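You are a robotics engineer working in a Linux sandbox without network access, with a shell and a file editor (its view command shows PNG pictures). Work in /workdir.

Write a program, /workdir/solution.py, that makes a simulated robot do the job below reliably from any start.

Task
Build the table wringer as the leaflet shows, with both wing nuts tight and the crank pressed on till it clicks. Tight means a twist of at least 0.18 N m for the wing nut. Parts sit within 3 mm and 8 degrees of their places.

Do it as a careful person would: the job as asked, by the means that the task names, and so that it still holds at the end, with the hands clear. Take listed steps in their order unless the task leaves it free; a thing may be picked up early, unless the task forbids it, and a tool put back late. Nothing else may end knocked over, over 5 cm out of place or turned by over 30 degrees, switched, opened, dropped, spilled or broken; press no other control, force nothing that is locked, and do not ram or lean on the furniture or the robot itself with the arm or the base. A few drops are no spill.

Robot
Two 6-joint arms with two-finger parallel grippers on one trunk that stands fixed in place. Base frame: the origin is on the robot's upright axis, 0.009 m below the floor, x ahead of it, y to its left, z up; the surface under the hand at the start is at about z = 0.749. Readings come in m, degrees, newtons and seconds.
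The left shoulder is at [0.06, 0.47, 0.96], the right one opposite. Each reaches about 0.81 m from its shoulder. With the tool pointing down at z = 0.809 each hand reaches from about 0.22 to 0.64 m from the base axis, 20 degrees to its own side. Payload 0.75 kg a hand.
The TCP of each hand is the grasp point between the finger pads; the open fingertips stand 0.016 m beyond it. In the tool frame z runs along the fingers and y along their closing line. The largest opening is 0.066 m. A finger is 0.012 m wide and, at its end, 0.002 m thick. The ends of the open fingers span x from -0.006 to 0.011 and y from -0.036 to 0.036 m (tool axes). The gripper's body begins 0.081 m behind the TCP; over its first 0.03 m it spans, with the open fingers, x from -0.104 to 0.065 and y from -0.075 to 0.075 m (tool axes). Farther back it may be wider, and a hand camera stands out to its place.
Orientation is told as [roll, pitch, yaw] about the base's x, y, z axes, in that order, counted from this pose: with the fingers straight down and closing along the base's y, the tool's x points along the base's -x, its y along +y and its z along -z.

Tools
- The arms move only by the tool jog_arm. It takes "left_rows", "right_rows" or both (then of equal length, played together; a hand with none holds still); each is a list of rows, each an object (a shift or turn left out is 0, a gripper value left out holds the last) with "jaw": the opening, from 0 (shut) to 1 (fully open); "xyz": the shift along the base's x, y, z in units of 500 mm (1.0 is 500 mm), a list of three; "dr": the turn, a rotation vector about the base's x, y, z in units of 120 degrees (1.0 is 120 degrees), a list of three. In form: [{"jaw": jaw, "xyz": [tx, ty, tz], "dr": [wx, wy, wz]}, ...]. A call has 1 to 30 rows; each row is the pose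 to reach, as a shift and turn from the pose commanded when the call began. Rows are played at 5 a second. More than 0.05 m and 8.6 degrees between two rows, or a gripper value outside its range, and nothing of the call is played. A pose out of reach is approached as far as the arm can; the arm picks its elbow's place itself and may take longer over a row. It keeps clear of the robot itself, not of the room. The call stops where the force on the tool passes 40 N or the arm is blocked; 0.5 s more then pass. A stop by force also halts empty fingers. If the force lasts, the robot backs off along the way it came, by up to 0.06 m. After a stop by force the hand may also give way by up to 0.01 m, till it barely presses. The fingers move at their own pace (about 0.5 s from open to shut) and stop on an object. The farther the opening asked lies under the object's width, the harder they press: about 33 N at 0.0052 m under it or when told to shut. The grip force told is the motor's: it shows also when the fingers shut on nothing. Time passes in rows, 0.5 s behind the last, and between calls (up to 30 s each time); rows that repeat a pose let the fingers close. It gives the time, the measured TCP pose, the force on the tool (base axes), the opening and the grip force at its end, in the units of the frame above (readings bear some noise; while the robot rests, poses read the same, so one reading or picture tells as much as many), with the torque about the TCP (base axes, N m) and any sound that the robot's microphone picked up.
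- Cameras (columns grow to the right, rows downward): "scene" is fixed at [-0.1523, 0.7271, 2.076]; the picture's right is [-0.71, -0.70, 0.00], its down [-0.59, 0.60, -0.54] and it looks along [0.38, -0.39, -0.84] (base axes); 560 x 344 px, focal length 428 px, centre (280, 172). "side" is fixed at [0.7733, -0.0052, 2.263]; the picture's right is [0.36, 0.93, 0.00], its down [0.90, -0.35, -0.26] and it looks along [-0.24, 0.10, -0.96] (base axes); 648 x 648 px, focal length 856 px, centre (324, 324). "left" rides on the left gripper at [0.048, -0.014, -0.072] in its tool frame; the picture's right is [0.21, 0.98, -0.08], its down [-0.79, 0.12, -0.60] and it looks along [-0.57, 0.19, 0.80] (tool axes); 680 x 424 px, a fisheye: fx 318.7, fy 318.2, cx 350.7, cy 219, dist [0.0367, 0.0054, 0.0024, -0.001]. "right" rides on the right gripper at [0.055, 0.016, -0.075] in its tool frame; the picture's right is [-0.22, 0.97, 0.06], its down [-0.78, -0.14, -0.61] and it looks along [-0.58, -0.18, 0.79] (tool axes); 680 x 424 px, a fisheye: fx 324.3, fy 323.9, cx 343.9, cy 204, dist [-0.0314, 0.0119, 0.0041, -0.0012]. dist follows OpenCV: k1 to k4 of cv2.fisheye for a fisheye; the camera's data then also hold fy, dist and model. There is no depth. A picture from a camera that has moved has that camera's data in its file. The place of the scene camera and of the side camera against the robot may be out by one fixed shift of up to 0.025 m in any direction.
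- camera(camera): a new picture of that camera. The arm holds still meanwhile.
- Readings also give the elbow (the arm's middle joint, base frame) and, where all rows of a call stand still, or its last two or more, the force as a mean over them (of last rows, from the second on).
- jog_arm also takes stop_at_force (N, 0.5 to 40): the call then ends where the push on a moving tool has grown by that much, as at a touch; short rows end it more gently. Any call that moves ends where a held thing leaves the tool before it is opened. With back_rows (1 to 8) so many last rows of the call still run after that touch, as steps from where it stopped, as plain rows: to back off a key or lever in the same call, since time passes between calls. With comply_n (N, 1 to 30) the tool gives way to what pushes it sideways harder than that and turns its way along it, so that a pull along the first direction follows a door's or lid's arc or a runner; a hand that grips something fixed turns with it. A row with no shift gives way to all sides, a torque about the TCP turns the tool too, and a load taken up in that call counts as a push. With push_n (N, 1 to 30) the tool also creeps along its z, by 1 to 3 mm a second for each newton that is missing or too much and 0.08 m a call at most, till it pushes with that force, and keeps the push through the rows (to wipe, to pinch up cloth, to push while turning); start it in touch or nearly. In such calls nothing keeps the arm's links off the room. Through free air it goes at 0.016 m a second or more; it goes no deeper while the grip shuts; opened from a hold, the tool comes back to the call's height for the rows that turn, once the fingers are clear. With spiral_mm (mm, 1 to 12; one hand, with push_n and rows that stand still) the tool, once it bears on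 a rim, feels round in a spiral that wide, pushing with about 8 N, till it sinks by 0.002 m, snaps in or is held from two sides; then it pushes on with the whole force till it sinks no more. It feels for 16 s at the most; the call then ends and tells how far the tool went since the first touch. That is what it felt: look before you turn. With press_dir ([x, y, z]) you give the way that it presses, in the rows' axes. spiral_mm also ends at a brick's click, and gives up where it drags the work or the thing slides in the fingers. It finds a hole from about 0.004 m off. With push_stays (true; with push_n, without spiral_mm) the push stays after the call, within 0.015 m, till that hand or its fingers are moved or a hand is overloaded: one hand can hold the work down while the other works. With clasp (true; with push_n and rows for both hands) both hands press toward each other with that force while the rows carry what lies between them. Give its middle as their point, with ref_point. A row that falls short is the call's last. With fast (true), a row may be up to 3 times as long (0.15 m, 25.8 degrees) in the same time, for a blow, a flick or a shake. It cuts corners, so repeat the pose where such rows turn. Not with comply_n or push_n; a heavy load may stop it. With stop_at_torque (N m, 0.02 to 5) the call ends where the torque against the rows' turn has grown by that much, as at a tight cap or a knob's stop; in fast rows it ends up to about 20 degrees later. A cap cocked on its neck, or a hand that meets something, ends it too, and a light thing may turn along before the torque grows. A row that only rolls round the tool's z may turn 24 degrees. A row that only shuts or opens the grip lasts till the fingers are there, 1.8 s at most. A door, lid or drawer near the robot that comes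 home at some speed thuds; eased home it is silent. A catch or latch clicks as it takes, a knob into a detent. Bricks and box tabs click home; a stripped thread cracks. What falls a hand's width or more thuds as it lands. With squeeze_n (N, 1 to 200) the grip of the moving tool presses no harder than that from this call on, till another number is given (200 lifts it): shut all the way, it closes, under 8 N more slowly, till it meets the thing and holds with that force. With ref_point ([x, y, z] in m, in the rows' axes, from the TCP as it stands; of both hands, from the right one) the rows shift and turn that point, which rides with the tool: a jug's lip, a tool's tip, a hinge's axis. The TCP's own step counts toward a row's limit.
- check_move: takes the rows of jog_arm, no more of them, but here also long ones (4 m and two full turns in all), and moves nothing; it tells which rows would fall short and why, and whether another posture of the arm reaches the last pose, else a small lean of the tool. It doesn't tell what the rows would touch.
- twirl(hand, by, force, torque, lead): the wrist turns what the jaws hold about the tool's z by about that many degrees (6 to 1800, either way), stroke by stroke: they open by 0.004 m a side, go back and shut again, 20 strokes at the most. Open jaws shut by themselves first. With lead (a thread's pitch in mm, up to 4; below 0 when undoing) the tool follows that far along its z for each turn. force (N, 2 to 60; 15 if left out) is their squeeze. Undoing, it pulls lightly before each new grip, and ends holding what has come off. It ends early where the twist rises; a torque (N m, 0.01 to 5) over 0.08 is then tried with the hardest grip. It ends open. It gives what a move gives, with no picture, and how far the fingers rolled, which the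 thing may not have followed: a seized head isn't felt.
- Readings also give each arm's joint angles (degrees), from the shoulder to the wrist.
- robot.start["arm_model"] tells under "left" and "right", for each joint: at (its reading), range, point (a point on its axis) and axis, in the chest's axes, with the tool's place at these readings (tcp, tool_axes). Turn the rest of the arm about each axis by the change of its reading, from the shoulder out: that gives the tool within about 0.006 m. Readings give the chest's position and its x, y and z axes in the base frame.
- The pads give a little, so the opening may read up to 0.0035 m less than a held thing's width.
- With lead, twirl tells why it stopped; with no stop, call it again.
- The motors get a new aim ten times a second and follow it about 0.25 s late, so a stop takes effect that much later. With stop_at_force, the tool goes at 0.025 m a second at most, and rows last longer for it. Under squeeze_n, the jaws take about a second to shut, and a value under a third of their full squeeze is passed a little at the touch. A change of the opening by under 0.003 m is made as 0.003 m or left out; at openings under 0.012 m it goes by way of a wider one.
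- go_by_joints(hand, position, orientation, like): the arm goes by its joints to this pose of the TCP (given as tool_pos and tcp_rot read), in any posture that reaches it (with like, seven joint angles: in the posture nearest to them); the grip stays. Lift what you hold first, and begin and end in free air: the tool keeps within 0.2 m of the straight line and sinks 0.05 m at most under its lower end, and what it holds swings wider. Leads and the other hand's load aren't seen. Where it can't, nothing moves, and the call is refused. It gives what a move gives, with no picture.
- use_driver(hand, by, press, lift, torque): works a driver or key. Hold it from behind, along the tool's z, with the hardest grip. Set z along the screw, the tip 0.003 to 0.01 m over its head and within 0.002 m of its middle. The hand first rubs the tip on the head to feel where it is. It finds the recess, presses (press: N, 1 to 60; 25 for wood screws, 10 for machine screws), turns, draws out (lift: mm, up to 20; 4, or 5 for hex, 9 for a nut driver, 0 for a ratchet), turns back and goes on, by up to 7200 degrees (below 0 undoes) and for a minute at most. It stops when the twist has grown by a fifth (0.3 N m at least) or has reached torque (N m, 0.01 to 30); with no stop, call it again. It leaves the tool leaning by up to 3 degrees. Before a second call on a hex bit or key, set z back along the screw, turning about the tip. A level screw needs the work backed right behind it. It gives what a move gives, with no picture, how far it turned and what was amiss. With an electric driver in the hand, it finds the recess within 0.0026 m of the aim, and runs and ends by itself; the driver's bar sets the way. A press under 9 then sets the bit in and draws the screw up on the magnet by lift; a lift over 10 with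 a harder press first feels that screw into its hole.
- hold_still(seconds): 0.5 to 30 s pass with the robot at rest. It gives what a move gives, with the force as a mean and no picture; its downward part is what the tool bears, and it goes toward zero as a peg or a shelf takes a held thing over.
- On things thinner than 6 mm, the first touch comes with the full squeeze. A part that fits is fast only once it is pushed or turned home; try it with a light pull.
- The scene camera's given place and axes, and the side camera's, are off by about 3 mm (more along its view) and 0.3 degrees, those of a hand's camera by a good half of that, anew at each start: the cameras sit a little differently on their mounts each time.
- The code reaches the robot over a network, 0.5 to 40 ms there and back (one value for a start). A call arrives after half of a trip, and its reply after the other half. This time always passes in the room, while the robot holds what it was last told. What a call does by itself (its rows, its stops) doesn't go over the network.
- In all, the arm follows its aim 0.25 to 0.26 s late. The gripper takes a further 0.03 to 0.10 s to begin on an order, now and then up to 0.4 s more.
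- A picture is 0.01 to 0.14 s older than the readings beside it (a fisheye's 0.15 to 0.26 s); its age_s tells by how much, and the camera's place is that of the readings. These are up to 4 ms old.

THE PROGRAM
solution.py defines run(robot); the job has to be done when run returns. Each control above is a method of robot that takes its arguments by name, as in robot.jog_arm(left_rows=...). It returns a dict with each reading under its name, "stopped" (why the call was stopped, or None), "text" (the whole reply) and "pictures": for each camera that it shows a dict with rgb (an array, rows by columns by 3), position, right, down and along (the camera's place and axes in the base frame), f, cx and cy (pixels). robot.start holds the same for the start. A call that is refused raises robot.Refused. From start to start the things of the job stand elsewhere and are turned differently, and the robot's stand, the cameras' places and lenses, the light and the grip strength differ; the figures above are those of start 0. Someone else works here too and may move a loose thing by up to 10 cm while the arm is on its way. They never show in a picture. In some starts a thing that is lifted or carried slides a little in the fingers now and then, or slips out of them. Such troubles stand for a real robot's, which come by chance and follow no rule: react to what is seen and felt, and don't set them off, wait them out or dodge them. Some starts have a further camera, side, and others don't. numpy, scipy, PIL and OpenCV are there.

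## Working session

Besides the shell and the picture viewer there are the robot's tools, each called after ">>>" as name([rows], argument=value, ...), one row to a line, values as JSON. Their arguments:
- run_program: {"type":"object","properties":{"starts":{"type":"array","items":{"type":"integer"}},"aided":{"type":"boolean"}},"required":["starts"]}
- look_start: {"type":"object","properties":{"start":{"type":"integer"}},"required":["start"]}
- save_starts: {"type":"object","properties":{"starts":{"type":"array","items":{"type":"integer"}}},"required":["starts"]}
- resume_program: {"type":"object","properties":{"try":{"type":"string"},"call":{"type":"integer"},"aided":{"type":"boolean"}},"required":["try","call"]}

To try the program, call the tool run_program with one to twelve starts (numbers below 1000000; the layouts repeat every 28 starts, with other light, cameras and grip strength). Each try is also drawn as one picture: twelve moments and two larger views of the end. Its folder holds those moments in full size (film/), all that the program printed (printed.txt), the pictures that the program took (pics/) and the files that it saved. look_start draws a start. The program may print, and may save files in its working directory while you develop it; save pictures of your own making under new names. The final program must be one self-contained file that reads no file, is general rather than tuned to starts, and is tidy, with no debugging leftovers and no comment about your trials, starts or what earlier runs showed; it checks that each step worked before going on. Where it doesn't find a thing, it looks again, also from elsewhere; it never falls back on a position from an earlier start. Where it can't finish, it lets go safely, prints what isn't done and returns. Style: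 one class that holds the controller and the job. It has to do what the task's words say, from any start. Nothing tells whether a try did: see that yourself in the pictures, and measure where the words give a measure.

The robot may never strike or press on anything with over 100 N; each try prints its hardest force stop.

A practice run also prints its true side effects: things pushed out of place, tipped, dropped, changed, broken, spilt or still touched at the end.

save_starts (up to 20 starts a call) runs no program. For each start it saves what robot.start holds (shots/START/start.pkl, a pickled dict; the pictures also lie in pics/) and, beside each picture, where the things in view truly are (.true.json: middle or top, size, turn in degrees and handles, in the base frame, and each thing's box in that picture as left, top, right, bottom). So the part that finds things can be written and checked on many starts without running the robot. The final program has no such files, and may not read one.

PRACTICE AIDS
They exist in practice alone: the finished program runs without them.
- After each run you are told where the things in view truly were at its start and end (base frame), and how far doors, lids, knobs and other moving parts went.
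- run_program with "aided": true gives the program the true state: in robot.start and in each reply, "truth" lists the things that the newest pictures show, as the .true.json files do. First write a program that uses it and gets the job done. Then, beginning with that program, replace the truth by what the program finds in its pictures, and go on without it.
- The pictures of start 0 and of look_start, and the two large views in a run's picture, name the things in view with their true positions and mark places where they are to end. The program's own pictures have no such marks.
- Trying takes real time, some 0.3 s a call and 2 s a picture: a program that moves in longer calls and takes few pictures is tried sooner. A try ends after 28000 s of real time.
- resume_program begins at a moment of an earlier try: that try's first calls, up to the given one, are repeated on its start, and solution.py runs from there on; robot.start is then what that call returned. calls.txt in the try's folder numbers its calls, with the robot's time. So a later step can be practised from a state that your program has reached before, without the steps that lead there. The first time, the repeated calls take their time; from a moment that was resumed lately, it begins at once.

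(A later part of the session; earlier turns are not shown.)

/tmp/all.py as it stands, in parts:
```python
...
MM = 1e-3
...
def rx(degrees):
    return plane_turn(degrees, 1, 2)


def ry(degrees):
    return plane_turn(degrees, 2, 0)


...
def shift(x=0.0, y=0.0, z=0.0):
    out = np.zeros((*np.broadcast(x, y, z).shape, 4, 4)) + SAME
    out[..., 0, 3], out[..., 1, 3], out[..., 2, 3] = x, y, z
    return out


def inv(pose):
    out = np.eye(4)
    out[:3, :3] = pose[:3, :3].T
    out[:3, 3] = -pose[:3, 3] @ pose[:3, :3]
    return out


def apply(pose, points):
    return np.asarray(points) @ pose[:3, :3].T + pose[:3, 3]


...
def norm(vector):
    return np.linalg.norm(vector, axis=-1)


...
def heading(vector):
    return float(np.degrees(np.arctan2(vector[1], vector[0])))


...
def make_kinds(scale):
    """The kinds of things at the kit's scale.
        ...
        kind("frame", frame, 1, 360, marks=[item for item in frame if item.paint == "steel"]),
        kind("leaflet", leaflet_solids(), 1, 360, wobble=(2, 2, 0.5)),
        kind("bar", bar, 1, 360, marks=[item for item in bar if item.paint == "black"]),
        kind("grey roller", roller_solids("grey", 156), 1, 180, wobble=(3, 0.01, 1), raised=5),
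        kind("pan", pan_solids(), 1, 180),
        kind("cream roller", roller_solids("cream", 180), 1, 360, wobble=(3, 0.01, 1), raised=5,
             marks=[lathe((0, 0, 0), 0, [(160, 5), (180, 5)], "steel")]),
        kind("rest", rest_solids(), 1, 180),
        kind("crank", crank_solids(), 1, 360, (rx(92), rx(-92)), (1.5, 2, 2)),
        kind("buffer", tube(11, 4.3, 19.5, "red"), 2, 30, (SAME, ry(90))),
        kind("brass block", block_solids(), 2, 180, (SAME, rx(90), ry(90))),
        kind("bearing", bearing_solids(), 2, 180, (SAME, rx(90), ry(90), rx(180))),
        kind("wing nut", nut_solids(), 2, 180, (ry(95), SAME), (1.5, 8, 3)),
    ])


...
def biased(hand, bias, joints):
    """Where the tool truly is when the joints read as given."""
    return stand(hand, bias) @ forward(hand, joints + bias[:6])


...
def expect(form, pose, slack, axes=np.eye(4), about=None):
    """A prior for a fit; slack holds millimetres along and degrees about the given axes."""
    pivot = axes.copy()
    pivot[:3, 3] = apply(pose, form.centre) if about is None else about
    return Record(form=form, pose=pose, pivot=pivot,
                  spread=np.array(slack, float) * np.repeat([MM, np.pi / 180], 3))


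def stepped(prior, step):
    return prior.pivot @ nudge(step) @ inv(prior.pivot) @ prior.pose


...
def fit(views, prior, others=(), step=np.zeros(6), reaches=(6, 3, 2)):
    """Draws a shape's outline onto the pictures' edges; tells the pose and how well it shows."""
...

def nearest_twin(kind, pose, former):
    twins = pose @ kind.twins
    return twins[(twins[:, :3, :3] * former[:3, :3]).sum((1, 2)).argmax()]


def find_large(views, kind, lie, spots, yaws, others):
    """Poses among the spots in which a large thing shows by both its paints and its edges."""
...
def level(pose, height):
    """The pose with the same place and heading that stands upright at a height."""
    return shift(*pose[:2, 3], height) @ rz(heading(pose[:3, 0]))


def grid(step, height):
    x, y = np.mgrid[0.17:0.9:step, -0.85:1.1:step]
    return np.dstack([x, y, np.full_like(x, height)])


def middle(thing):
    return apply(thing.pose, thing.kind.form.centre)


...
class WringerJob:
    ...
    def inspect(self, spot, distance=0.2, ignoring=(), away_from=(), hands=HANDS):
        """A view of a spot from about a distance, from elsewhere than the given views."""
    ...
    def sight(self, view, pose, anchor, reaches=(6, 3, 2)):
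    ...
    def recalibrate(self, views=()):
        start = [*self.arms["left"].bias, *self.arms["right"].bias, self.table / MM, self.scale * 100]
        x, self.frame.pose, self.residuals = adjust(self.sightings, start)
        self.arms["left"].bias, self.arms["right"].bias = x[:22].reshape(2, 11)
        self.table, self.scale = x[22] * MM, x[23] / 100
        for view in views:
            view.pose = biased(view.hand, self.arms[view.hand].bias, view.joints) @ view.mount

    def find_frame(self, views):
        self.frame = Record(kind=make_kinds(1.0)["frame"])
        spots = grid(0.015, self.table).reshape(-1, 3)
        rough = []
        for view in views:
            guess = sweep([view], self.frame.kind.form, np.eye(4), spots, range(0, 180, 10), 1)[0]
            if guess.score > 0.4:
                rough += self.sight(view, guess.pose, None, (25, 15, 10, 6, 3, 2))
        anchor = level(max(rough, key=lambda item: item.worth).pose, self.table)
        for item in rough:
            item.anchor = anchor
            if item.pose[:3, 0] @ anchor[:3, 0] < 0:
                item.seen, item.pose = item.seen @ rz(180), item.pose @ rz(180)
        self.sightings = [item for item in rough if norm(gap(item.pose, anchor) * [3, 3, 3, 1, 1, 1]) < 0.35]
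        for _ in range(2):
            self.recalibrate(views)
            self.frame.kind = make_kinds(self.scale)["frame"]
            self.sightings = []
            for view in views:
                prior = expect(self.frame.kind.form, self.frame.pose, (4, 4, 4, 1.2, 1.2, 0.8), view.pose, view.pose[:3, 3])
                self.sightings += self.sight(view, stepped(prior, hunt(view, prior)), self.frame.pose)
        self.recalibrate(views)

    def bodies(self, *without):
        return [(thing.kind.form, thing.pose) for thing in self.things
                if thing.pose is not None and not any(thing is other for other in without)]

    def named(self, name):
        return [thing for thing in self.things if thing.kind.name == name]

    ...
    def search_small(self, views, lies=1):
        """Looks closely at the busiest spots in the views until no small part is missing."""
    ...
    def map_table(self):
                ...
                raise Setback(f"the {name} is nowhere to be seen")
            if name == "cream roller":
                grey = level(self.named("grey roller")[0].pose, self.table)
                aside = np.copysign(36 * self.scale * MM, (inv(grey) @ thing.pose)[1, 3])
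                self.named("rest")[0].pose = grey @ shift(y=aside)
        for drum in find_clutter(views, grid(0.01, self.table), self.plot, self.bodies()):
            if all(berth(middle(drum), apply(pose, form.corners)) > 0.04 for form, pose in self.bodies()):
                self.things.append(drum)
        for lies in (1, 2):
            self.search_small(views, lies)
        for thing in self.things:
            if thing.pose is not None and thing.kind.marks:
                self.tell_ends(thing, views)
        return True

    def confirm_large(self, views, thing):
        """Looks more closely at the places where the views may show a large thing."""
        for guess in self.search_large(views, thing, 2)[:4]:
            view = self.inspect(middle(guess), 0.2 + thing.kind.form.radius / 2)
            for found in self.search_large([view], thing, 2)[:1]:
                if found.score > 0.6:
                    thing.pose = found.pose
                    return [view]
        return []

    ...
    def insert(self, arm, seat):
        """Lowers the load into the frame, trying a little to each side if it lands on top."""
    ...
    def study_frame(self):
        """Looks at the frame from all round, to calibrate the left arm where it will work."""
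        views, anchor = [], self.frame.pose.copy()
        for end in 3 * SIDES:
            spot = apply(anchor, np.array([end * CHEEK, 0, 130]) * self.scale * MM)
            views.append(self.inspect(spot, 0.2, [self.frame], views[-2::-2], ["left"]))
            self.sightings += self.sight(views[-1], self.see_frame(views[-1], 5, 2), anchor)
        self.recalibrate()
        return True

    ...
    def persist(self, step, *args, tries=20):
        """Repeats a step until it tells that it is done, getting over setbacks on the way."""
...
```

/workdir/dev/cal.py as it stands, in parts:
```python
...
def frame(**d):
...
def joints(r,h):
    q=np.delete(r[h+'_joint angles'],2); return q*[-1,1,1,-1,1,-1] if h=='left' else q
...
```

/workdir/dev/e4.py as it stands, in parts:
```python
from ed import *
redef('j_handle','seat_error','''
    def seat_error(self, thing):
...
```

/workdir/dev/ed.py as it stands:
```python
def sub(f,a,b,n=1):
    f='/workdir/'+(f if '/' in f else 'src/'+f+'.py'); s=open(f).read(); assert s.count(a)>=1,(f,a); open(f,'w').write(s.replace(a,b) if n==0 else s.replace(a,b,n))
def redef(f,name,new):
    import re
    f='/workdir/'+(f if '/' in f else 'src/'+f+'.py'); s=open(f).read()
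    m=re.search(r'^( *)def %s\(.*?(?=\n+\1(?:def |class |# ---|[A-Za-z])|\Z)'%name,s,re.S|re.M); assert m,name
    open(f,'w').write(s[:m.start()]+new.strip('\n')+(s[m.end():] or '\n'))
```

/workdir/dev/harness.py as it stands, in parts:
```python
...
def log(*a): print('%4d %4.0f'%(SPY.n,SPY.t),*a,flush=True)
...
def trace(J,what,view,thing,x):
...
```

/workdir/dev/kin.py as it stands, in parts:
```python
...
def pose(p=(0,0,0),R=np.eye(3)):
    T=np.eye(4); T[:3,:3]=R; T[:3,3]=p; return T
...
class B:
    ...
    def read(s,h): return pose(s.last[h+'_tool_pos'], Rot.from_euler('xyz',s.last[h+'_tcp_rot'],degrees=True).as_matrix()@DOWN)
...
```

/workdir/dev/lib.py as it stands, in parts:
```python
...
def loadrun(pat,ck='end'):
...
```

```bash
cd /workdir/dev; python - <<'E'
from ed import *
redef('h_look','sight','''    def sight(self, view, kind, pose, anchor, reaches=(6, 3, 2)):
        """A list with the sighting of a thing on the table, if the view shows it well."""
        prior = expect(kind.form, pose, (25, 25, 25, 4, 4, 4), view.pose, view.pose[:3, 3])
        found = fit([view], prior, reaches=reaches)
        self.trace("sight", view, Record(kind=kind, pose=pose), found) if kind.name == "crank" else 0
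        if found.score < 0.33 or found.count < 600 * kind.form.radius:
            return []
        seen = inv(view.pose) @ found.pose @ inv(lie_of(kind, pose))
        seen[:3, 3] /= self.scale
        play = np.diag(np.repeat([MM, np.radians(0.2)], 3) ** 2)
        weights = np.linalg.inv(np.linalg.cholesky(np.linalg.inv(found.firmness) + play))
        return [Record(hand=view.hand, joints=view.joints, mount=view.mount, seen=seen, weights=weights,
                       anchor=anchor, pose=found.pose, worth=found.score ** 3 * found.count)]
''')
sub('f_find','''def nearest_twin''','''def lie_of(kind, pose):
    return max(kind.lies, key=lambda lie: lie[2, :3] @ pose[2, :3])


def nearest_twin''')
sub('h_look','self.sight(view, guess.pose, None,','self.sight(view, self.frame.kind, guess.pose, None,')
sub('h_look','self.sight(view, stepped(','self.sight(view, self.frame.kind, stepped(')
sub('j_handle','self.sight(views[-1], self.see','self.sight(views[-1], self.frame.kind, self.see')
sub('h_look','''        for lies in (1, 2):
            self.search_small(views, lies)
''','''        self.study_crank(views)
        for lies in (1, 2):
            self.search_small(views, lies)
''')
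sub('h_look','''    def confirm_large(''','''    def study_crank(self, survey):
        """Calibrates the right arm, which may be far from the frame, by looking round the crank."""
        crank, views = self.named("crank")[0], []
        if crank.pose is None:
            return
        kind, others, lie = crank.kind, self.bodies(crank), lie_of(crank.kind, crank.pose)
        anchor, spots = level(crank.pose @ inv(lie), self.table), grid(0.005, self.table)
        spots, yaws = spots[norm(spots - anchor[:3, 3]) < 0.05], heading(anchor[:3, 0]) + np.arange(-9, 10, 3)
        with suppress(Setback):
            for _ in range(7):
                views.append(self.inspect(middle(crank), 0.2, [crank], views, ["right"]))
                finds = find_large(views[-1:], kind, lie, spots, yaws, others)
                for found in sorted(finds, key=lambda found: -found.score)[:1]:
                    self.sightings[:0] = self.sight(views[-1], kind, found.pose, anchor)
        self.recalibrate(survey + views)
        for found in find_large(views[-2:] or survey, kind, lie, spots, yaws, others)[:1]:
            crank.pose = found.pose

    def confirm_large(''')
E
python - <<'E'
import sys; sys.path.insert(0,'/workdir/dev')
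from lib import *
K=make_kinds(1.0); print(K['frame'].form.radius,K['crank'].form.radius)
E
cat > xm.py <<'E'
def main(J):
    J.persist(J.map_table,tries=1)
    log('resid',J.residuals,[s.hand[0] for s in J.sightings])
E
./mk dev/harness.py dev/xm.py
```

```text
0.19813631671150042 0.06083960755099956
```

>>> run_program(starts=[13,4,12,2], aided=true)

```text
start 13: the program ran to its end; ended at 157 s after 83 calls; force stops 0; side effects: none; picture: runs/062_start13/film.png
truly, at the start (base frame, m): green wringer frame middle [0.678, 0.356, 0.855], turned 4.0 degrees; white drip pan middle [0.529, 0.62, 0.758], turned -15.0 degrees; wooden bearing block middle [0.569, 0.228, 0.759], turned 38.0 degrees; wooden bearing block middle [0.38, 0.072, 0.759], turned -30.0 degrees; brass pressure block middle [0.361, -0.003, 0.772], turned 83.0 degrees; brass pressure block middle [0.509, 0.108, 0.772], turned 151.0 degrees; red rubber buffer middle [0.527, -0.093, 0.758], turned 90.0 degrees; red rubber buffer middle [0.392, 0.778, 0.758], turned 158.0 degrees; cream drive roller middle [0.305, 0.369, 0.772], turned -4.0 degrees; grey top roller middle [0.383, 0.374, 0.775], turned -6.0 degrees; green top bar middle [0.583, 0.836, 0.756], turned -77.0 degrees; wing nut middle [0.363, 0.702, 0.756], turned 65.0 degrees; wing nut middle [0.485, -0.121, 0.756], turned 84.0 degrees; green wringer crank middle [0.521, 0.028, 0.762], turned 5.0 degrees; wooden roller rest middle [0.347, 0.39, 0.763], turned -96.0 degrees; wringer leaflet middle [0.726, -0.073, 0.879], turned -90.0 degrees
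truly, at the end (base frame, m): green wringer frame middle [0.678, 0.356, 0.855], turned 4.0 degrees; white drip pan middle [0.529, 0.62, 0.758], turned -15.0 degrees; wooden bearing block middle [0.569, 0.228, 0.759], turned 38.0 degrees; wooden bearing block middle [0.38, 0.072, 0.759], turned -30.0 degrees; brass pressure block middle [0.361, -0.003, 0.772], turned 83.0 degrees; brass pressure block middle [0.509, 0.108, 0.772], turned 151.0 degrees; red rubber buffer middle [0.527, -0.093, 0.758], turned 90.0 degrees; red rubber buffer middle [0.392, 0.778, 0.758], turned 158.0 degrees; cream drive roller middle [0.305, 0.369, 0.772], turned -4.0 degrees; grey top roller middle [0.383, 0.374, 0.775], turned -6.0 degrees; green top bar middle [0.583, 0.836, 0.756], turned -77.0 degrees; wing nut middle [0.363, 0.702, 0.756], turned 65.0 degrees; wing nut middle [0.485, -0.121, 0.756], turned 84.0 degrees; green wringer crank middle [0.521, 0.028, 0.762], turned 5.0 degrees; masking tape middle [0.89, 0.794, 0.762], turned -125.0 degrees; pink conditioner flask middle [0.469, -0.707, 0.819], turned -94.0 degrees

start 4: the program ran to its end; ended at 106 s after 63 calls; force stops 0; side effects: none; picture: runs/062_start4/film.png
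truly, at the start (base frame, m): green wringer frame middle [0.671, 0.38, 0.838], turned 38.0 degrees; white drip pan middle [0.517, 0.603, 0.74], turned 7.0 degrees; wooden bearing block middle [0.285, 0.605, 0.741], turned -100.0 degrees; wooden bearing block middle [0.224, -0.041, 0.741], turned -157.0 degrees; brass pressure block middle [0.303, 0.091, 0.755], turned -118.0 degrees; brass pressure block middle [0.345, -0.087, 0.755], turned -84.0 degrees; red rubber buffer middle [0.56, -0.172, 0.741], turned -136.0 degrees; red rubber buffer middle [0.57, 0.145, 0.741], turned 105.0 degrees; cream drive roller middle [0.397, 0.303, 0.758], turned -7.0 degrees; grey top roller middle [0.325, 0.324, 0.758], turned 173.0 degrees; green top bar middle [0.415, 0.741, 0.738], turned 7.0 degrees; wing nut middle [0.514, 0.82, 0.739], turned -131.0 degrees; wing nut middle [0.549, 0.063, 0.739], turned -14.0 degrees; green wringer crank middle [0.424, -0.024, 0.744], turned 4.0 degrees; wooden roller rest middle [0.363, 0.32, 0.746], turned -97.0 degrees; wringer leaflet middle [0.748, -0.042, 0.857], turned -101.0 degrees
truly, at the end (base frame, m): green wringer frame middle [0.671, 0.38, 0.838], turned 38.0 degrees; white drip pan middle [0.517, 0.603, 0.74], turned 7.0 degrees; wooden bearing block middle [0.285, 0.605, 0.741], turned -100.0 degrees; wooden bearing block middle [0.224, -0.041, 0.741], turned -157.0 degrees; brass pressure block middle [0.303, 0.091, 0.755], turned -118.0 degrees; brass pressure block middle [0.345, -0.087, 0.755], turned -84.0 degrees; red rubber buffer middle [0.56, -0.172, 0.741], turned -136.0 degrees; red rubber buffer middle [0.57, 0.145, 0.741], turned 105.0 degrees; cream drive roller middle [0.397, 0.303, 0.758], turned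 -7.0 degrees; grey top roller middle [0.325, 0.324, 0.758], turned 173.0 degrees; green top bar middle [0.415, 0.741, 0.738], turned 7.0 degrees; wing nut middle [0.514, 0.82, 0.739], turned -131.0 degrees; wing nut middle [0.549, 0.063, 0.739], turned -14.0 degrees; green wringer crank middle [0.424, -0.024, 0.744], turned 4.0 degrees; wooden roller rest middle [0.363, 0.32, 0.746], turned -97.0 degrees; pink conditioner flask middle [0.451, -0.716, 0.802], turned -94.0 degrees

start 12: the program ran to its end; ended at 101 s after 64 calls; force stops 0; side effects: none; picture: runs/062_start12/film.png
truly, at the start (base frame, m): green wringer frame middle [0.567, 0.266, 0.835], turned 93.0 degrees; white drip pan middle [0.636, 0.558, 0.741], turned 8.0 degrees; wooden bearing block middle [0.507, 0.494, 0.742], turned -73.0 degrees; wooden bearing block middle [0.485, -0.263, 0.742], turned -140.0 degrees; brass pressure block middle [0.36, -0.167, 0.755], turned -86.0 degrees; brass pressure block middle [0.706, 0.198, 0.755], turned 116.0 degrees; red rubber buffer middle [0.577, 0.085, 0.742], turned 102.0 degrees; red rubber buffer middle [0.579, 0.775, 0.742], turned 168.0 degrees; cream drive roller middle [0.441, 0.27, 0.758], turned 3.0 degrees; grey top roller middle [0.369, 0.278, 0.758], turned -177.0 degrees; green top bar middle [0.632, 0.677, 0.739], turned 20.0 degrees; wing nut middle [0.578, -0.191, 0.74], turned 93.0 degrees; wing nut middle [0.395, -0.027, 0.74], turned 16.0 degrees; green wringer crank middle [0.49, -0.017, 0.745], turned 18.0 degrees; wooden roller rest middle [0.406, 0.28, 0.746], turned -87.0 degrees
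truly, at the end (base frame, m): green wringer frame middle [0.567, 0.266, 0.835], turned 93.0 degrees; white drip pan middle [0.636, 0.558, 0.741], turned 8.0 degrees; wooden bearing block middle [0.507, 0.494, 0.742], turned -73.0 degrees; wooden bearing block middle [0.485, -0.263, 0.742], turned -140.0 degrees; brass pressure block middle [0.36, -0.167, 0.755], turned -86.0 degrees; brass pressure block middle [0.706, 0.198, 0.755], turned 116.0 degrees; red rubber buffer middle [0.577, 0.085, 0.742], turned 102.0 degrees; red rubber buffer middle [0.579, 0.775, 0.742], turned 168.0 degrees; cream drive roller middle [0.441, 0.27, 0.758], turned 3.0 degrees; grey top roller middle [0.369, 0.278, 0.758], turned -177.0 degrees; green top bar middle [0.632, 0.677, 0.739], turned 20.0 degrees; wing nut middle [0.578, -0.191, 0.74], turned 93.0 degrees; wing nut middle [0.395, -0.027, 0.74], turned 16.0 degrees; green wringer crank middle [0.49, -0.017, 0.745], turned 18.0 degrees; wringer leaflet middle [0.755, -0.178, 0.859], turned -100.0 degrees; wooden roller rest middle [0.406, 0.28, 0.746], turned -87.0 degrees

start 2: the program ran to its end; ended at 150 s after 86 calls; force stops 0; side effects: none; picture: runs/062_start2/film.png
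truly, at the start (base frame, m): green wringer frame middle [0.457, -0.109, 0.829], turned -76.0 degrees; white drip pan middle [0.577, 0.219, 0.74], turned 19.0 degrees; wooden bearing block middle [0.412, 0.203, 0.741], turned 35.0 degrees; wooden bearing block middle [0.418, -0.541, 0.741], turned 124.0 degrees; brass pressure block middle [0.27, -0.29, 0.753], turned 78.0 degrees; brass pressure block middle [0.28, -0.431, 0.753], turned -32.0 degrees; red rubber buffer middle [0.221, -0.329, 0.741], turned 53.0 degrees; red rubber buffer middle [0.262, -0.345, 0.741], turned 42.0 degrees; cream drive roller middle [0.309, -0.088, 0.756], turned -1.0 degrees; grey top roller middle [0.242, -0.076, 0.756], turned 179.0 degrees; green top bar middle [0.433, 0.426, 0.738], turned 8.0 degrees; wing nut middle [0.196, -0.398, 0.739], turned 93.0 degrees; wing nut middle [0.329, 0.353, 0.739], turned -30.0 degrees; green wringer crank middle [0.44, -0.409, 0.744], turned 16.0 degrees; wooden roller rest middle [0.277, -0.076, 0.745], turned -91.0 degrees; wringer leaflet middle [0.712, -0.369, 0.871], turned -90.0 degrees
truly, at the end (base frame, m): green wringer frame middle [0.457, -0.109, 0.829], turned -76.0 degrees; white drip pan middle [0.577, 0.219, 0.74], turned 19.0 degrees; wooden bearing block middle [0.412, 0.203, 0.741], turned 35.0 degrees; wooden bearing block middle [0.418, -0.541, 0.741], turned 124.0 degrees; brass pressure block middle [0.27, -0.29, 0.753], turned 78.0 degrees; brass pressure block middle [0.28, -0.431, 0.753], turned -32.0 degrees; red rubber buffer middle [0.221, -0.329, 0.741], turned 53.0 degrees; red rubber buffer middle [0.262, -0.345, 0.741], turned 42.0 degrees; cream drive roller middle [0.309, -0.088, 0.756], turned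 -1.0 degrees; grey top roller middle [0.242, -0.076, 0.756], turned 179.0 degrees; green top bar middle [0.433, 0.426, 0.738], turned 8.0 degrees; wing nut middle [0.196, -0.398, 0.739], turned 93.0 degrees; wing nut middle [0.329, 0.353, 0.739], turned -30.0 degrees; green wringer crank middle [0.44, -0.409, 0.744], turned 16.0 degrees; wooden roller rest middle [0.277, -0.076, 0.745], turned -91.0 degrees
```

```bash
cd /workdir/dev; cat > q10.py <<'E'
from lib import *
TN={'frame':'frame','bar':'top bar','pan':'drip','grey roller':'grey top','cream roller':'cream','crank':'crank','buffer':'buffer','brass block':'brass','wing nut':'nut','bearing':'bearing'}
for d in sorted(glob.glob('../runs/%s*'%sys.argv[1])):
    J,V,seen=loadrun(d[8:],sys.argv[2] if sys.argv[2:] else 'end'); T=[o for _,x in seen[:30] for o in x]
    print(d[8:],'table err %.1f'%((J.table-[o for o in T if 'frame' in o['name']][0]['foot_top_z'][0])*1e3),'scale %.3f'%J.scale,[o for o in T if 'frame' in o['name']][0]['size'],'R',J.arms['right'].bias.round(1))
    print('  ',*['%s y%.1f %s'%(t.kind.name[:3],middle(t)[1],(min([middle(t)-o['centre'] for o in T if TN[t.kind.name] in o['name']],key=norm)[:2]*1e3).round().astype(int)) if t.pose is not None else t.kind.name+'??' for t in sorted(J.things,key=lambda t:0 if t.pose is None else t.pose[1,3]) if t.kind.name in TN])
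    for s,r in zip(J.sightings,J.residuals):
        if s.hand=='right' and len(sys.argv)<3:
            S=s.seen.copy(); S[:3,3]*=J.scale; P=biased('right',J.arms['right'].bias,s.joints)@s.mount@S; print('     ',s.joints.round(),'r%.1f'%r,((P[:3,3]-[0,0,J.table])*1e3).round(1),np.degrees(P[2,:2]).round(1))
E
python q10.py 062; grep -h sight ../runs/062*/out.txt | awk '{print $1,$5,$7}' | tr '\n' ';'
```

```text
062_start12 table err 16.5 scale 0.989 [0.309, 0.136, 0.205] R [ 0.2 -0.7 -1.3  0.8  0.5  2.4  0.4 -0.1 -0.6  0.4 -3.9]
   bea y-0.3 [5 8] win y-0.2 [ 2 10] bra y-0.2 [3 0] win y-0.0 [ 0 -1] cra y0.0 [11 32] buf y0.1 [ 1 12] bra y0.2 [0 4] fra y0.3 [-6  5] gre y0.3 [-3  0] cre y0.3 [-3  1] bea y0.5 [-2  3] pan y0.6 [-1  4] bar y0.7 [-6  4] buf y0.8 [-6  5]
      [ 32.  37.  92.  57.  38. -45.] r6.0 [492.8  -6.5   0.9] [-4.4 -2.3]
      [  29.   50.   64.   42.   60. -162.] r6.5 [491.   -7.3  -1.4] [-3.5 -1.7]
      [  46.   51.   49.   -2.   67. -159.] r6.0 [491.2  -8.1   0.7] [-4.2 -4.5]
      [  71.   53.   72.  -68.   61. -153.] r10.5 [490.5  -8.3  -0.6] [-4.6 -6. ]
      [  59.   49.   60.  -31.   61. -137.] r2.6 [489.9  -7.2  -0.5] [-3.5 -2. ]
      [ 41.  56.  40.  10.  78. -64.] r5.7 [491.4  -8.2  -1.7] [-4.8 -2.6]
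      [48. 47. 58. -3. 64.  6.] r5.2 [491.5  -7.5   0.2] [-4.1 -3.8]
      [50. 21. 59.  0. 91. -0.] r6.4 [563.9 277.6   9.9] [ 1.4 -0.9]
062_start13 table err 13.2 scale 1.033 [0.322, 0.141, 0.214] R [-0.8 -0.  -2.  -1.6  2.5  0.9  0.1 -0.1 -0.   0.7 -4.8]
   win y-0.1 [ 2 -1] buf y-0.1 [ 2 -5] bra y-0.0 [ 5 -3] cra y0.0 [11 -4] bea y0.1 [ 4 -4] bra y0.1 [ 3 -2] bea y0.2 [ 2 -4] fra y0.4 [ 1 -1] gre y0.4 [ 3 -2] cre y0.4 [ 3 -2] pan y0.6 [ 3 -2] win y0.7 [ 5 -2] buf y0.8 [ 4 -2] bar y0.8 [ 2 -3]
      [  50.   50.   54.  -14.   48. -140.] r5.6 [531.5  20.5  -1.4] [-3.6 -4.8]
      [ 37.  51.  53.  22.  59. -81.] r8.4 [530.5  22.   -1.5] [-4.9 -3.7]
      [ 44.  42.  72.   8.  40. -39.] r9.9 [531.1  21.9   0.2] [-4.5 -6.4]
      [ 57.  44.  74. -24.  32.  92.] r6.6 [529.5  22.6   0.2] [-5.  -4.4]
      [ 50.  51.  50.  -2.  49. 149.] r3.3 [531.6  21.8  -0.1] [-3.1 -3.2]
      [ 34.  51.  60.  45.  43. 147.] r4.1 [533.3  20.7   0.5] [-1.9 -2. ]
      [43. 55. 43. 17. 68. 29.] r4.8 [530.   22.8  -0.2] [-4.1 -2.5]
      [50. 21. 59. -0. 91.  0.] r4.6 [680.9 357.   10.9] [0.7 0.7]
062_start2 table err 4.9 scale 0.938 [0.292, 0.128, 0.194] R [-0.   0.2 -0.7  0.9 -2.1  0.6  0.1 -0.2  0.5  1.4  0.2]
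   bea y-0.5 [13  4] bra y-0.4 [12  3] win y-0.4 [14  5] cra y-0.4 [14  4] buf y-0.3 [10  6] buf y-0.3 [11  6] bra y-0.3 [12  5] fra y-0.1 [8 3] gre y-0.1 [8 2] cre y-0.1 [9 4] bea y0.2 [6 0] pan y0.2 [6 3] win y0.4 [6 1] bar y0.4 [5 3]
      [ 32.   5. 147. -83.  29.  56.] r6.0 [ 453.8 -406.1    2.1] [-4.2 -4.7]
      [-29.  27. 124.  64.  60.  98.] r7.9 [ 452.9 -405.3   -0.3] [-5.4 -4.7]
      [-16.  11. 130.  53.  41. 115.] r6.2 [ 452.9 -403.6   -0.9] [-5.1 -3.5]
      [ 21.  13. 116. -16.  48.  79.] r8.7 [ 451.7 -406.2   -1. ] [-4.9 -5.9]
      [-11.  36.  86.  27.  81.  93.] r6.4 [ 450.4 -405.6   -1.1] [-5.1 -4.4]
      [14. 37. 77. -4. 86. 81.] r9.5 [ 451.4 -405.     0.4] [-1.9 -4.6]
      [  7.  22. 101.   5.  68.  -8.] r2.4 [ 451.6 -404.    -2. ] [-1.8 -1.8]
      [ 15. -12. 102.  -0. 106.  -0.] r0.7 [ 465.4 -104.7   -0.5] [ 0.1 -0.1]
      [ 55.   8.  77.   0. 107.  25.] r0.9 [ 465.3 -105.8    0.6] [ 0.  -0.2]
      [50. 20. 59. -1. 91.  0.] r0.6 [ 465.5 -105.    -0.1] [ 0.1 -0. ]
      [ 25.  21.  58.   0.  89. -20.] r0.5 [ 465.3 -105.1    0.6] [ 0.1 -0. ]
      [  5.  20.  59.  -0. 111.  -0.] r1.0 [ 465.1 -104.7    0.7] [ 0.2 -0.1]
062_start4 table err 10.8 scale 1.027 [0.32, 0.141, 0.213] R [-0.3 -0.2 -1.5 -1.6  0.3 -3.5  0.1 -0.  -0.9  2.9 -3.4]
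   buf y-0.2 [11  0] bra y-0.1 [11  5] bea y-0.0 [ 7 -7] cra y-0.0 [13  4] win y0.1 [16 -2] bra y0.1 [11  5] buf y0.1 [15 -2] cre y0.3 [-3 -1] gre y0.3 [-3  0] fra y0.4 [-3  6] pan y0.6 [-4 -1] bea y0.6 [-4 -1] bar y0.7 [-5 -1] win y0.8 [-11   3]
      [ 24.  42.  94.  78.  55. 116.] r7.1 [437.1 -20.8  -0.7] [-3.4 -3.2]
      [ 31.  50.  63.  43.  71. 128.] r4.2 [435.3 -24.1  -1. ] [-3.2 -2.9]
      [ 62.  53.  47. -19.  79. 154.] r8.1 [434.5 -24.5  -1.6] [-4.7 -5.7]
      [ 39.  50.  52.  27.  77. 112.] r5.2 [436.1 -23.9  -0.1] [-2.9 -4.6]
      [ 58.  42.  66. -10.  68.  49.] r6.4 [433.5 -22.1   0.1] [-5.5 -4.3]
      [ 49.  34.  82.   3.  53. -24.] r6.5 [434.3 -22.1  -0.8] [-5.4 -3.6]
      [50. 21. 58.  0. 91.  0.] r3.4 [669.3 387.5   7.2] [0.8 0.1]
32 s43 n127;34 s44 n140;36 s44 n102;38 s42 n127;40 s46 n128;42 s37 n137;44 s35 n141;32 s47 n126;34 s50 n122;36 s49 n109;38 s47 n101;40 s39 n140;42 s45 n139;44 s51 n127;32 s45 n103;34 s50 n122;36 s52 n133;38 s48 n129;40 s49 n136;42 s43 n137;44 s44 n103;32 s47 n141;34 s48 n110;36 s52 n124;38 s47 n128;40 s54 n132;42 s48 n138;44 s32 n128;
```

```bash
cd /workdir/dev; python - <<'E'
from ed import *
sub('c_parts','(rx(92), rx(-92))','ry(4) @ rx(np.array([88, -88]))')
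E
cat > q11.py <<'E'
from lib import *
for d in sorted(glob.glob('../runs/062*')):
    J,V,seen=loadrun(d[8:]); T=[o for _,x in seen[:30] for o in x]; f=[o for o in T if 'frame' in o['name']][0]
    k=J.kinds['crank']; c=apply(rx(92),k.form.corners); old=shift(*-((c.min(0)+c.max(0))/2)[:2],-c[:,2].min())@rx(92)
    C=J.sightings[:7]; F=J.sightings[7:]
    for s in C:
        s.seen[:3,3]*=J.scale; s.seen=s.seen@old@inv(k.lies[0]); s.seen[:3,3]/=J.scale
    for S in (F,C+F):
        J.sightings=S; J.recalibrate(); J.recalibrate()
        print(d[8:],'table err %.1f'%((J.table-f['foot_top_z'][0])*1e3),'scale %.3f %.3f'%(J.scale,f['size'][0]/.31),'R',J.arms['right'].bias.round(1),J.residuals.round(1))
        P=[]
        for s in C:
            S=s.seen.copy(); S[:3,3]*=J.scale; p=biased('right',J.arms['right'].bias,s.joints)@s.mount@S; P.append([*((p[:3,3]-[0,0,J.table])*1e3),*np.degrees(p[2,:2])])
        print('     mean',np.mean(P,0).round(1),'sd',np.std(P,0).round(1))
E
python q11.py
```

```text
062_start12 table err 1.7 scale 0.995 0.997 R [-0.1 -0.2 -0.1  0.7 -0.   2.3  0.  -0.  -0.5  0.1  0. ] [1.  1.1 0.7 1.8 0.6 1.  1.  0.1]
     mean [489.1 -15.8   0.3  -1.5  -0.4] sd [1.  1.1 0.8 0.5 1.6]
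062_start12 table err 7.8 scale 0.991 0.997 R [ 0.3 -1.  -0.4  0.7  0.4  3.  -0.4  0.1 -0.5 -0.5 -1.1] [2.9 4.  2.2 4.6 1.7 2.4 1.2 1.  1.1 0.7 1.8 0.6 1.  1.1 1.4]
     mean [487.8 -12.6  -0.1  -1.1  -0.2] sd [0.6 0.7 0.8 0.5 1.4]
062_start13 table err -0.7 scale 1.036 1.039 R [-0.7  0.4  0.3 -1.6  0.7  1.4 -0.1  0.   0.  -0.3 -0.3] [0.7 0.7 0.8 0.8 1.6 0.2 0.2]
     mean [525.5  17.   -2.9  -1.   -0.6] sd [1.9 1.3 0.7 1.  1.3]
062_start13 table err 6.2 scale 1.034 1.039 R [-0.5 -0.1 -1.1 -1.8  2.4  1.7 -0.3  0.   0.   0.4 -2.3] [1.8 2.9 4.5 2.4 1.  2.  1.4 0.6 0.8 0.8 0.8 1.6 0.3 1.8]
     mean [526.1  19.9   0.1  -0.6  -0.6] sd [0.8 0.6 0.7 0.9 1.3]
062_start2 table err 3.8 scale 0.939 0.942 R [ 0.   0.1 -0.8  0.9 -2.1  0.6 -0.   0.   0.5  1.   0.4] [0.6 0.7 0.4 0.5 0.7 0.6 0.4 0.4]
     mean [ 453.  -405.    -0.3   -0.1   -0.4] sd [1.2 0.8 1.3 1.5 1.2]
062_start2 table err 3.1 scale 0.938 0.942 R [-0.1  0.  -0.3  0.9 -2.5  0.6 -0.  -0.1  0.5  1.2  0.7] [1.4 2.3 1.4 3.  2.1 4.3 2.4 0.5 0.7 0.4 0.6 0.7 0.6 0.5 0.8]
     mean [ 451.2 -405.3   -0.3   -0.2   -0.3] sd [0.5 0.7 1.  1.5 1.2]
062_start4 table err 4.4 scale 1.027 1.032 R [ 0.8 -0.2  0.  -1.8 -0.4 -1.3 -0.  -0.1 -0.9 -0.3 -0.2] [0.6 0.4 0.8 0.7 0.7 0.8 0.2]
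     mean [461.1 -97.2  -0.6  -0.2  -0. ] sd [ 93.2 177.8   1.5   3.    2.3]
062_start4 table err 7.9 scale 1.026 1.032 R [ 0.6 -0.6 -0.7 -1.8  0.  -1.8 -0.2  0.  -0.9  0.6 -1.7] [ 3.3  1.   2.7  2.2  1.6  1.7 17.2  0.6  0.4  0.9  0.7  0.6  0.9  1.5]
     mean [465.1 -95.7  -0.4   0.3   0.2] sd [ 93.3 178.2   1.    3.    2.1]
```

```bash
cd /workdir/dev; python - <<'E'
from ed import *
sub('c_parts','ry(4) @ rx(np.array([88, -88]))','ry(4.5) @ rx(np.array([87.7, -87.7]))')
sub('h_look','''np.radians(0.2)], 3) ** 2)
''','''np.radians(0.2)], 3) ** 2)
        if kind.name == "crank":   # it tells a place, but hardly a direction
            swing = np.hstack([np.cross(seen[:3, 3], np.eye(3)), np.eye(3)]) * np.radians(6)
            play += swing.T @ swing
''')
E
python - <<'E'
s=open('q11.py').read()
s=s.replace("C=J.sightings[:7]; F=J.sightings[7:]","C=[s for s in J.sightings if s.anchor is J.sightings[0].anchor]; F=J.sightings[len(C):]")
s=s.replace("    for S in (F,C+F):","        w=np.hstack([np.cross(s.seen[:3,3],np.eye(3)),np.eye(3)])*np.radians(6); s.weights=np.linalg.inv(np.linalg.cholesky(np.linalg.inv(s.weights.T@s.weights)+w.T@w))\n    for S in (F,C+F,C+[s for s in F if s.hand=='left']):")
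open('q11.py','w').write(s)
E
python q11.py; python - <<'E'
from lib import *
for r,ck in (('061_start13','plac'),('062_start13','end')):
    J,V,seen=loadrun(r,ck); print(J.arms['left'].bias.round(1),J.arms['right'].bias.round(1),J.arms['right'].lens_shift[:3,3]*1e3,J.arms['left'].lens_shift[:3,3]*1e3); s=[s for s in J.sightings if s.hand=='right'][-1]; print(s.joints,s.seen[:3].round(3).ravel(),s.worth)
E
```

```text
062_start12 table err 1.7 scale 0.995 0.997 R [-0.1 -0.2 -0.1  0.7 -0.   2.3  0.  -0.  -0.5  0.1  0. ] [1.  1.1 0.7 1.8 0.6 1.  1.  0.1]
     mean [489.2 -15.7   0.3  -1.   -0.1] sd [1.  1.1 0.7 0.5 1.6]
062_start12 table err 3.2 scale 0.992 0.997 R [ 0.1 -0.4 -0.1  0.7 -0.1  2.6 -0.2  0.1 -0.5 -0.1  0.4] [0.3 1.1 0.8 1.1 0.6 1.2 0.6 1.1 1.  0.8 1.7 0.7 0.9 1.1 0.4]
     mean [488.3 -14.4  -0.3  -0.9  -0.1] sd [0.7 0.7 0.8 0.5 1.5]
062_start12 table err 5.4 scale 0.992 0.997 R [ 0.  -0.4 -0.2  0.7 -0.1  2.   0.   0.  -0.  -0.  -0.2] [0.4 1.  0.8 1.  0.7 1.1 0.6 1.1 1.1 0.8 1.8 0.7 0.9 1.1]
     mean [490.1 -13.7  -0.2  -0.6  -0. ] sd [0.6 0.6 0.8 0.5 1.6]
062_start13 table err -0.7 scale 1.036 1.039 R [-0.7  0.4  0.3 -1.6  0.7  1.4 -0.1  0.   0.  -0.3 -0.3] [0.7 0.7 0.8 0.8 1.6 0.2 0.2]
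     mean [525.6  17.1  -2.9  -0.5  -0.3] sd [1.9 1.3 0.7 1.  1.3]
062_start13 table err 1.8 scale 1.036 1.039 R [-0.2  0.2 -0.5 -1.9  2.1  2.2  0.   0.1 -0.  -1.1 -1.1] [0.9 1.  0.9 1.2 0.4 0.6 0.5 0.6 0.8 0.8 0.8 1.5 0.2 0.7]
     mean [521.3  19.6  -0.2  -0.8  -0.3] sd [0.7 0.6 0.7 0.9 1.3]
062_start13 table err -0.3 scale 1.037 1.039 R [-0.   0.3 -0.5 -2.   2.   2.4 -0.1  0.1  0.   0.  -0.5] [0.9 1.1 0.9 1.2 0.3 0.4 0.4 0.7 0.8 0.8 0.8 1.6 0.2]
     mean [519.8  21.1  -0.2  -0.9  -0.5] sd [0.7 0.6 0.7 0.9 1.3]
062_start2 table err 3.8 scale 0.939 0.942 R [ 0.   0.1 -0.8  0.9 -2.1  0.6 -0.   0.   0.5  1.   0.4] [0.6 0.7 0.4 0.5 0.7 0.6 0.4 0.4]
     mean [ 453.  -404.9   -0.3    0.4   -0.1] sd [1.2 0.8 1.3 1.5 1.2]
062_start2 table err 1.4 scale 0.939 0.942 R [-0.   0.1 -0.2  0.9 -2.7  0.6 -0.1 -0.   0.5  0.6  1. ] [1.2 0.6 0.6 0.8 0.9 1.1 1.4 0.6 0.7 0.3 0.4 0.7 0.7 0.5 0.5]
     mean [ 450.7 -405.7   -0.1    0.1   -0.1] sd [0.5 0.6 0.9 1.6 1.1]
062_start2 table err 2.5 scale 0.939 0.942 R [ 0.  -0.  -0.1  0.9 -2.7  1.6  0.1 -0.1 -0.   0.   0.7] [1.1 0.7 0.6 0.7 0.8 1.1 1.2 0.6 0.7 0.3]
     mean [ 450.5 -405.6   -0.2    0.2    0.2] sd [0.5 0.5 0.8 1.8 1.1]
062_start4 table err 3.9 scale 1.027 1.032 R [ 0.8 -0.2  0.  -1.8 -0.4 -1.3 -0.  -0.1 -0.9 -0.4 -0.2] [1.7 0.7 0.5 0.9 0.7 0.5 1.1 0.2]
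     mean [423.3 -24.7   0.   -0.9  -0.7] sd [0.8 1.1 0.7 0.7 0.8]
062_start4 table err 2.8 scale 1.027 1.032 R [ 0.7 -0.1 -0.1 -1.7 -0.6 -1.4 -0.2 -0.1 -0.9 -0.9  0.1] [1.2 0.2 1.  0.8 0.8 0.4 1.7 0.7 0.5 0.9 0.6 0.6 1.1 0.3]
     mean [424.4 -24.9  -0.2  -0.8  -0.7] sd [0.6 0.7 0.7 0.7 0.7]
062_start4 table err 3.6 scale 1.027 1.032 R [ 0.  -0.1 -0.2 -1.7 -0.7 -0.4  0.  -0.1 -0.   0.  -0.1] [1.1 0.2 0.9 0.8 0.9 0.4 1.7 0.7 0.5 0.9 0.7 0.5 1.1]
     mean [431.  -27.6  -0.1  -1.1  -0.4] sd [0.4 0.6 0.8 0.8 0.7]
[ 3.4  0.3  0.1 -2.5 -0.8  1.9 -0.2 -0.1  2.1 -0.9  0.1] [ 1.6  0.5  0.4 -2.4 -0.6  3.5 -0.3 -0.2 -2.1  0.9 -0.8] [-1.5   0.38  0.63] [ 2.09 -1.64  1.57]
[49.91 20.83 58.73  0.02 90.82 -0.29] [-0.4   0.92  0.06  0.21  0.6   0.21  0.77  0.07  0.69  0.34 -0.64  0.66] 29.311921982185197
[ 0.8  0.1 -1.4 -2.5  0.9  1.8 -0.2 -0.2  0.  -0.6  2.9] [-0.8 -0.  -2.  -1.6  2.5  0.9  0.1 -0.1 -0.   0.7 -4.8] [-1.49  0.38  0.61] [ 2.08 -1.64  1.57]
[49.96 20.75 58.78 -0.43 90.59  0.01] [-0.45  0.89  0.06  0.21  0.62  0.26  0.74  0.07  0.65  0.37 -0.67  0.65] 63.61093807291432
```

```bash
cd /workdir; wc -l src/*; ls dev | head -80; ls runs | tail -12
```

```text
   144 src/a_geom.py
   144 src/b_shape.py
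   228 src/c_parts.py
   132 src/d_arm.py
   246 src/e_see.py
   226 src/f_find.py
   349 src/f_plan.py
    91 src/f_tow.py
   186 src/g_move.py
   336 src/h_look.py
    80 src/i_plan.py
   326 src/j_handle.py
   204 src/k_fasten.py
    77 src/l_job.py
     4 src/m_run.py
  2773 total
a.png
b.png
base0.py
bel
c1.py
c2.py
c3.py
c4.py
c5.py
c6.py
c7.py
c8.py
c9.py
cal.py
cq
cr
ct.py
e1.py
e2.py
e3.py
e4.py
ed.py
exp.txt
fin.py
fs.py
fs2.py
fs3.py
harness.py
ids
kin.py
lg
lib.py
lo
m1.py
m2.py
m3.py
mk
moves.txt
n1.py
nz
o0.txt
o1.txt
obs18.pkl
off18.pkl
p1.py
p2.py
p7.py
p8.py
p9.py
pall
par
plan_view.py
pv
q10.py
q11.py
q16.py
q17.py
q3.py
q4.py
q5.py
q6.py
q7.py
q8.py
q9.py
replay.py
rs
sb
sl.py
sl2.py
t1.py
t10.py
t11.py
t12.py
t13.py
t14.py
t15.py
t16.py
t17.py
t18.py
t2.py
060_start3
061_start1
061_start13
061_start14
061_start2
061_start27
061_start4
061_start6
062_start12
062_start13
062_start2
062_start4
```

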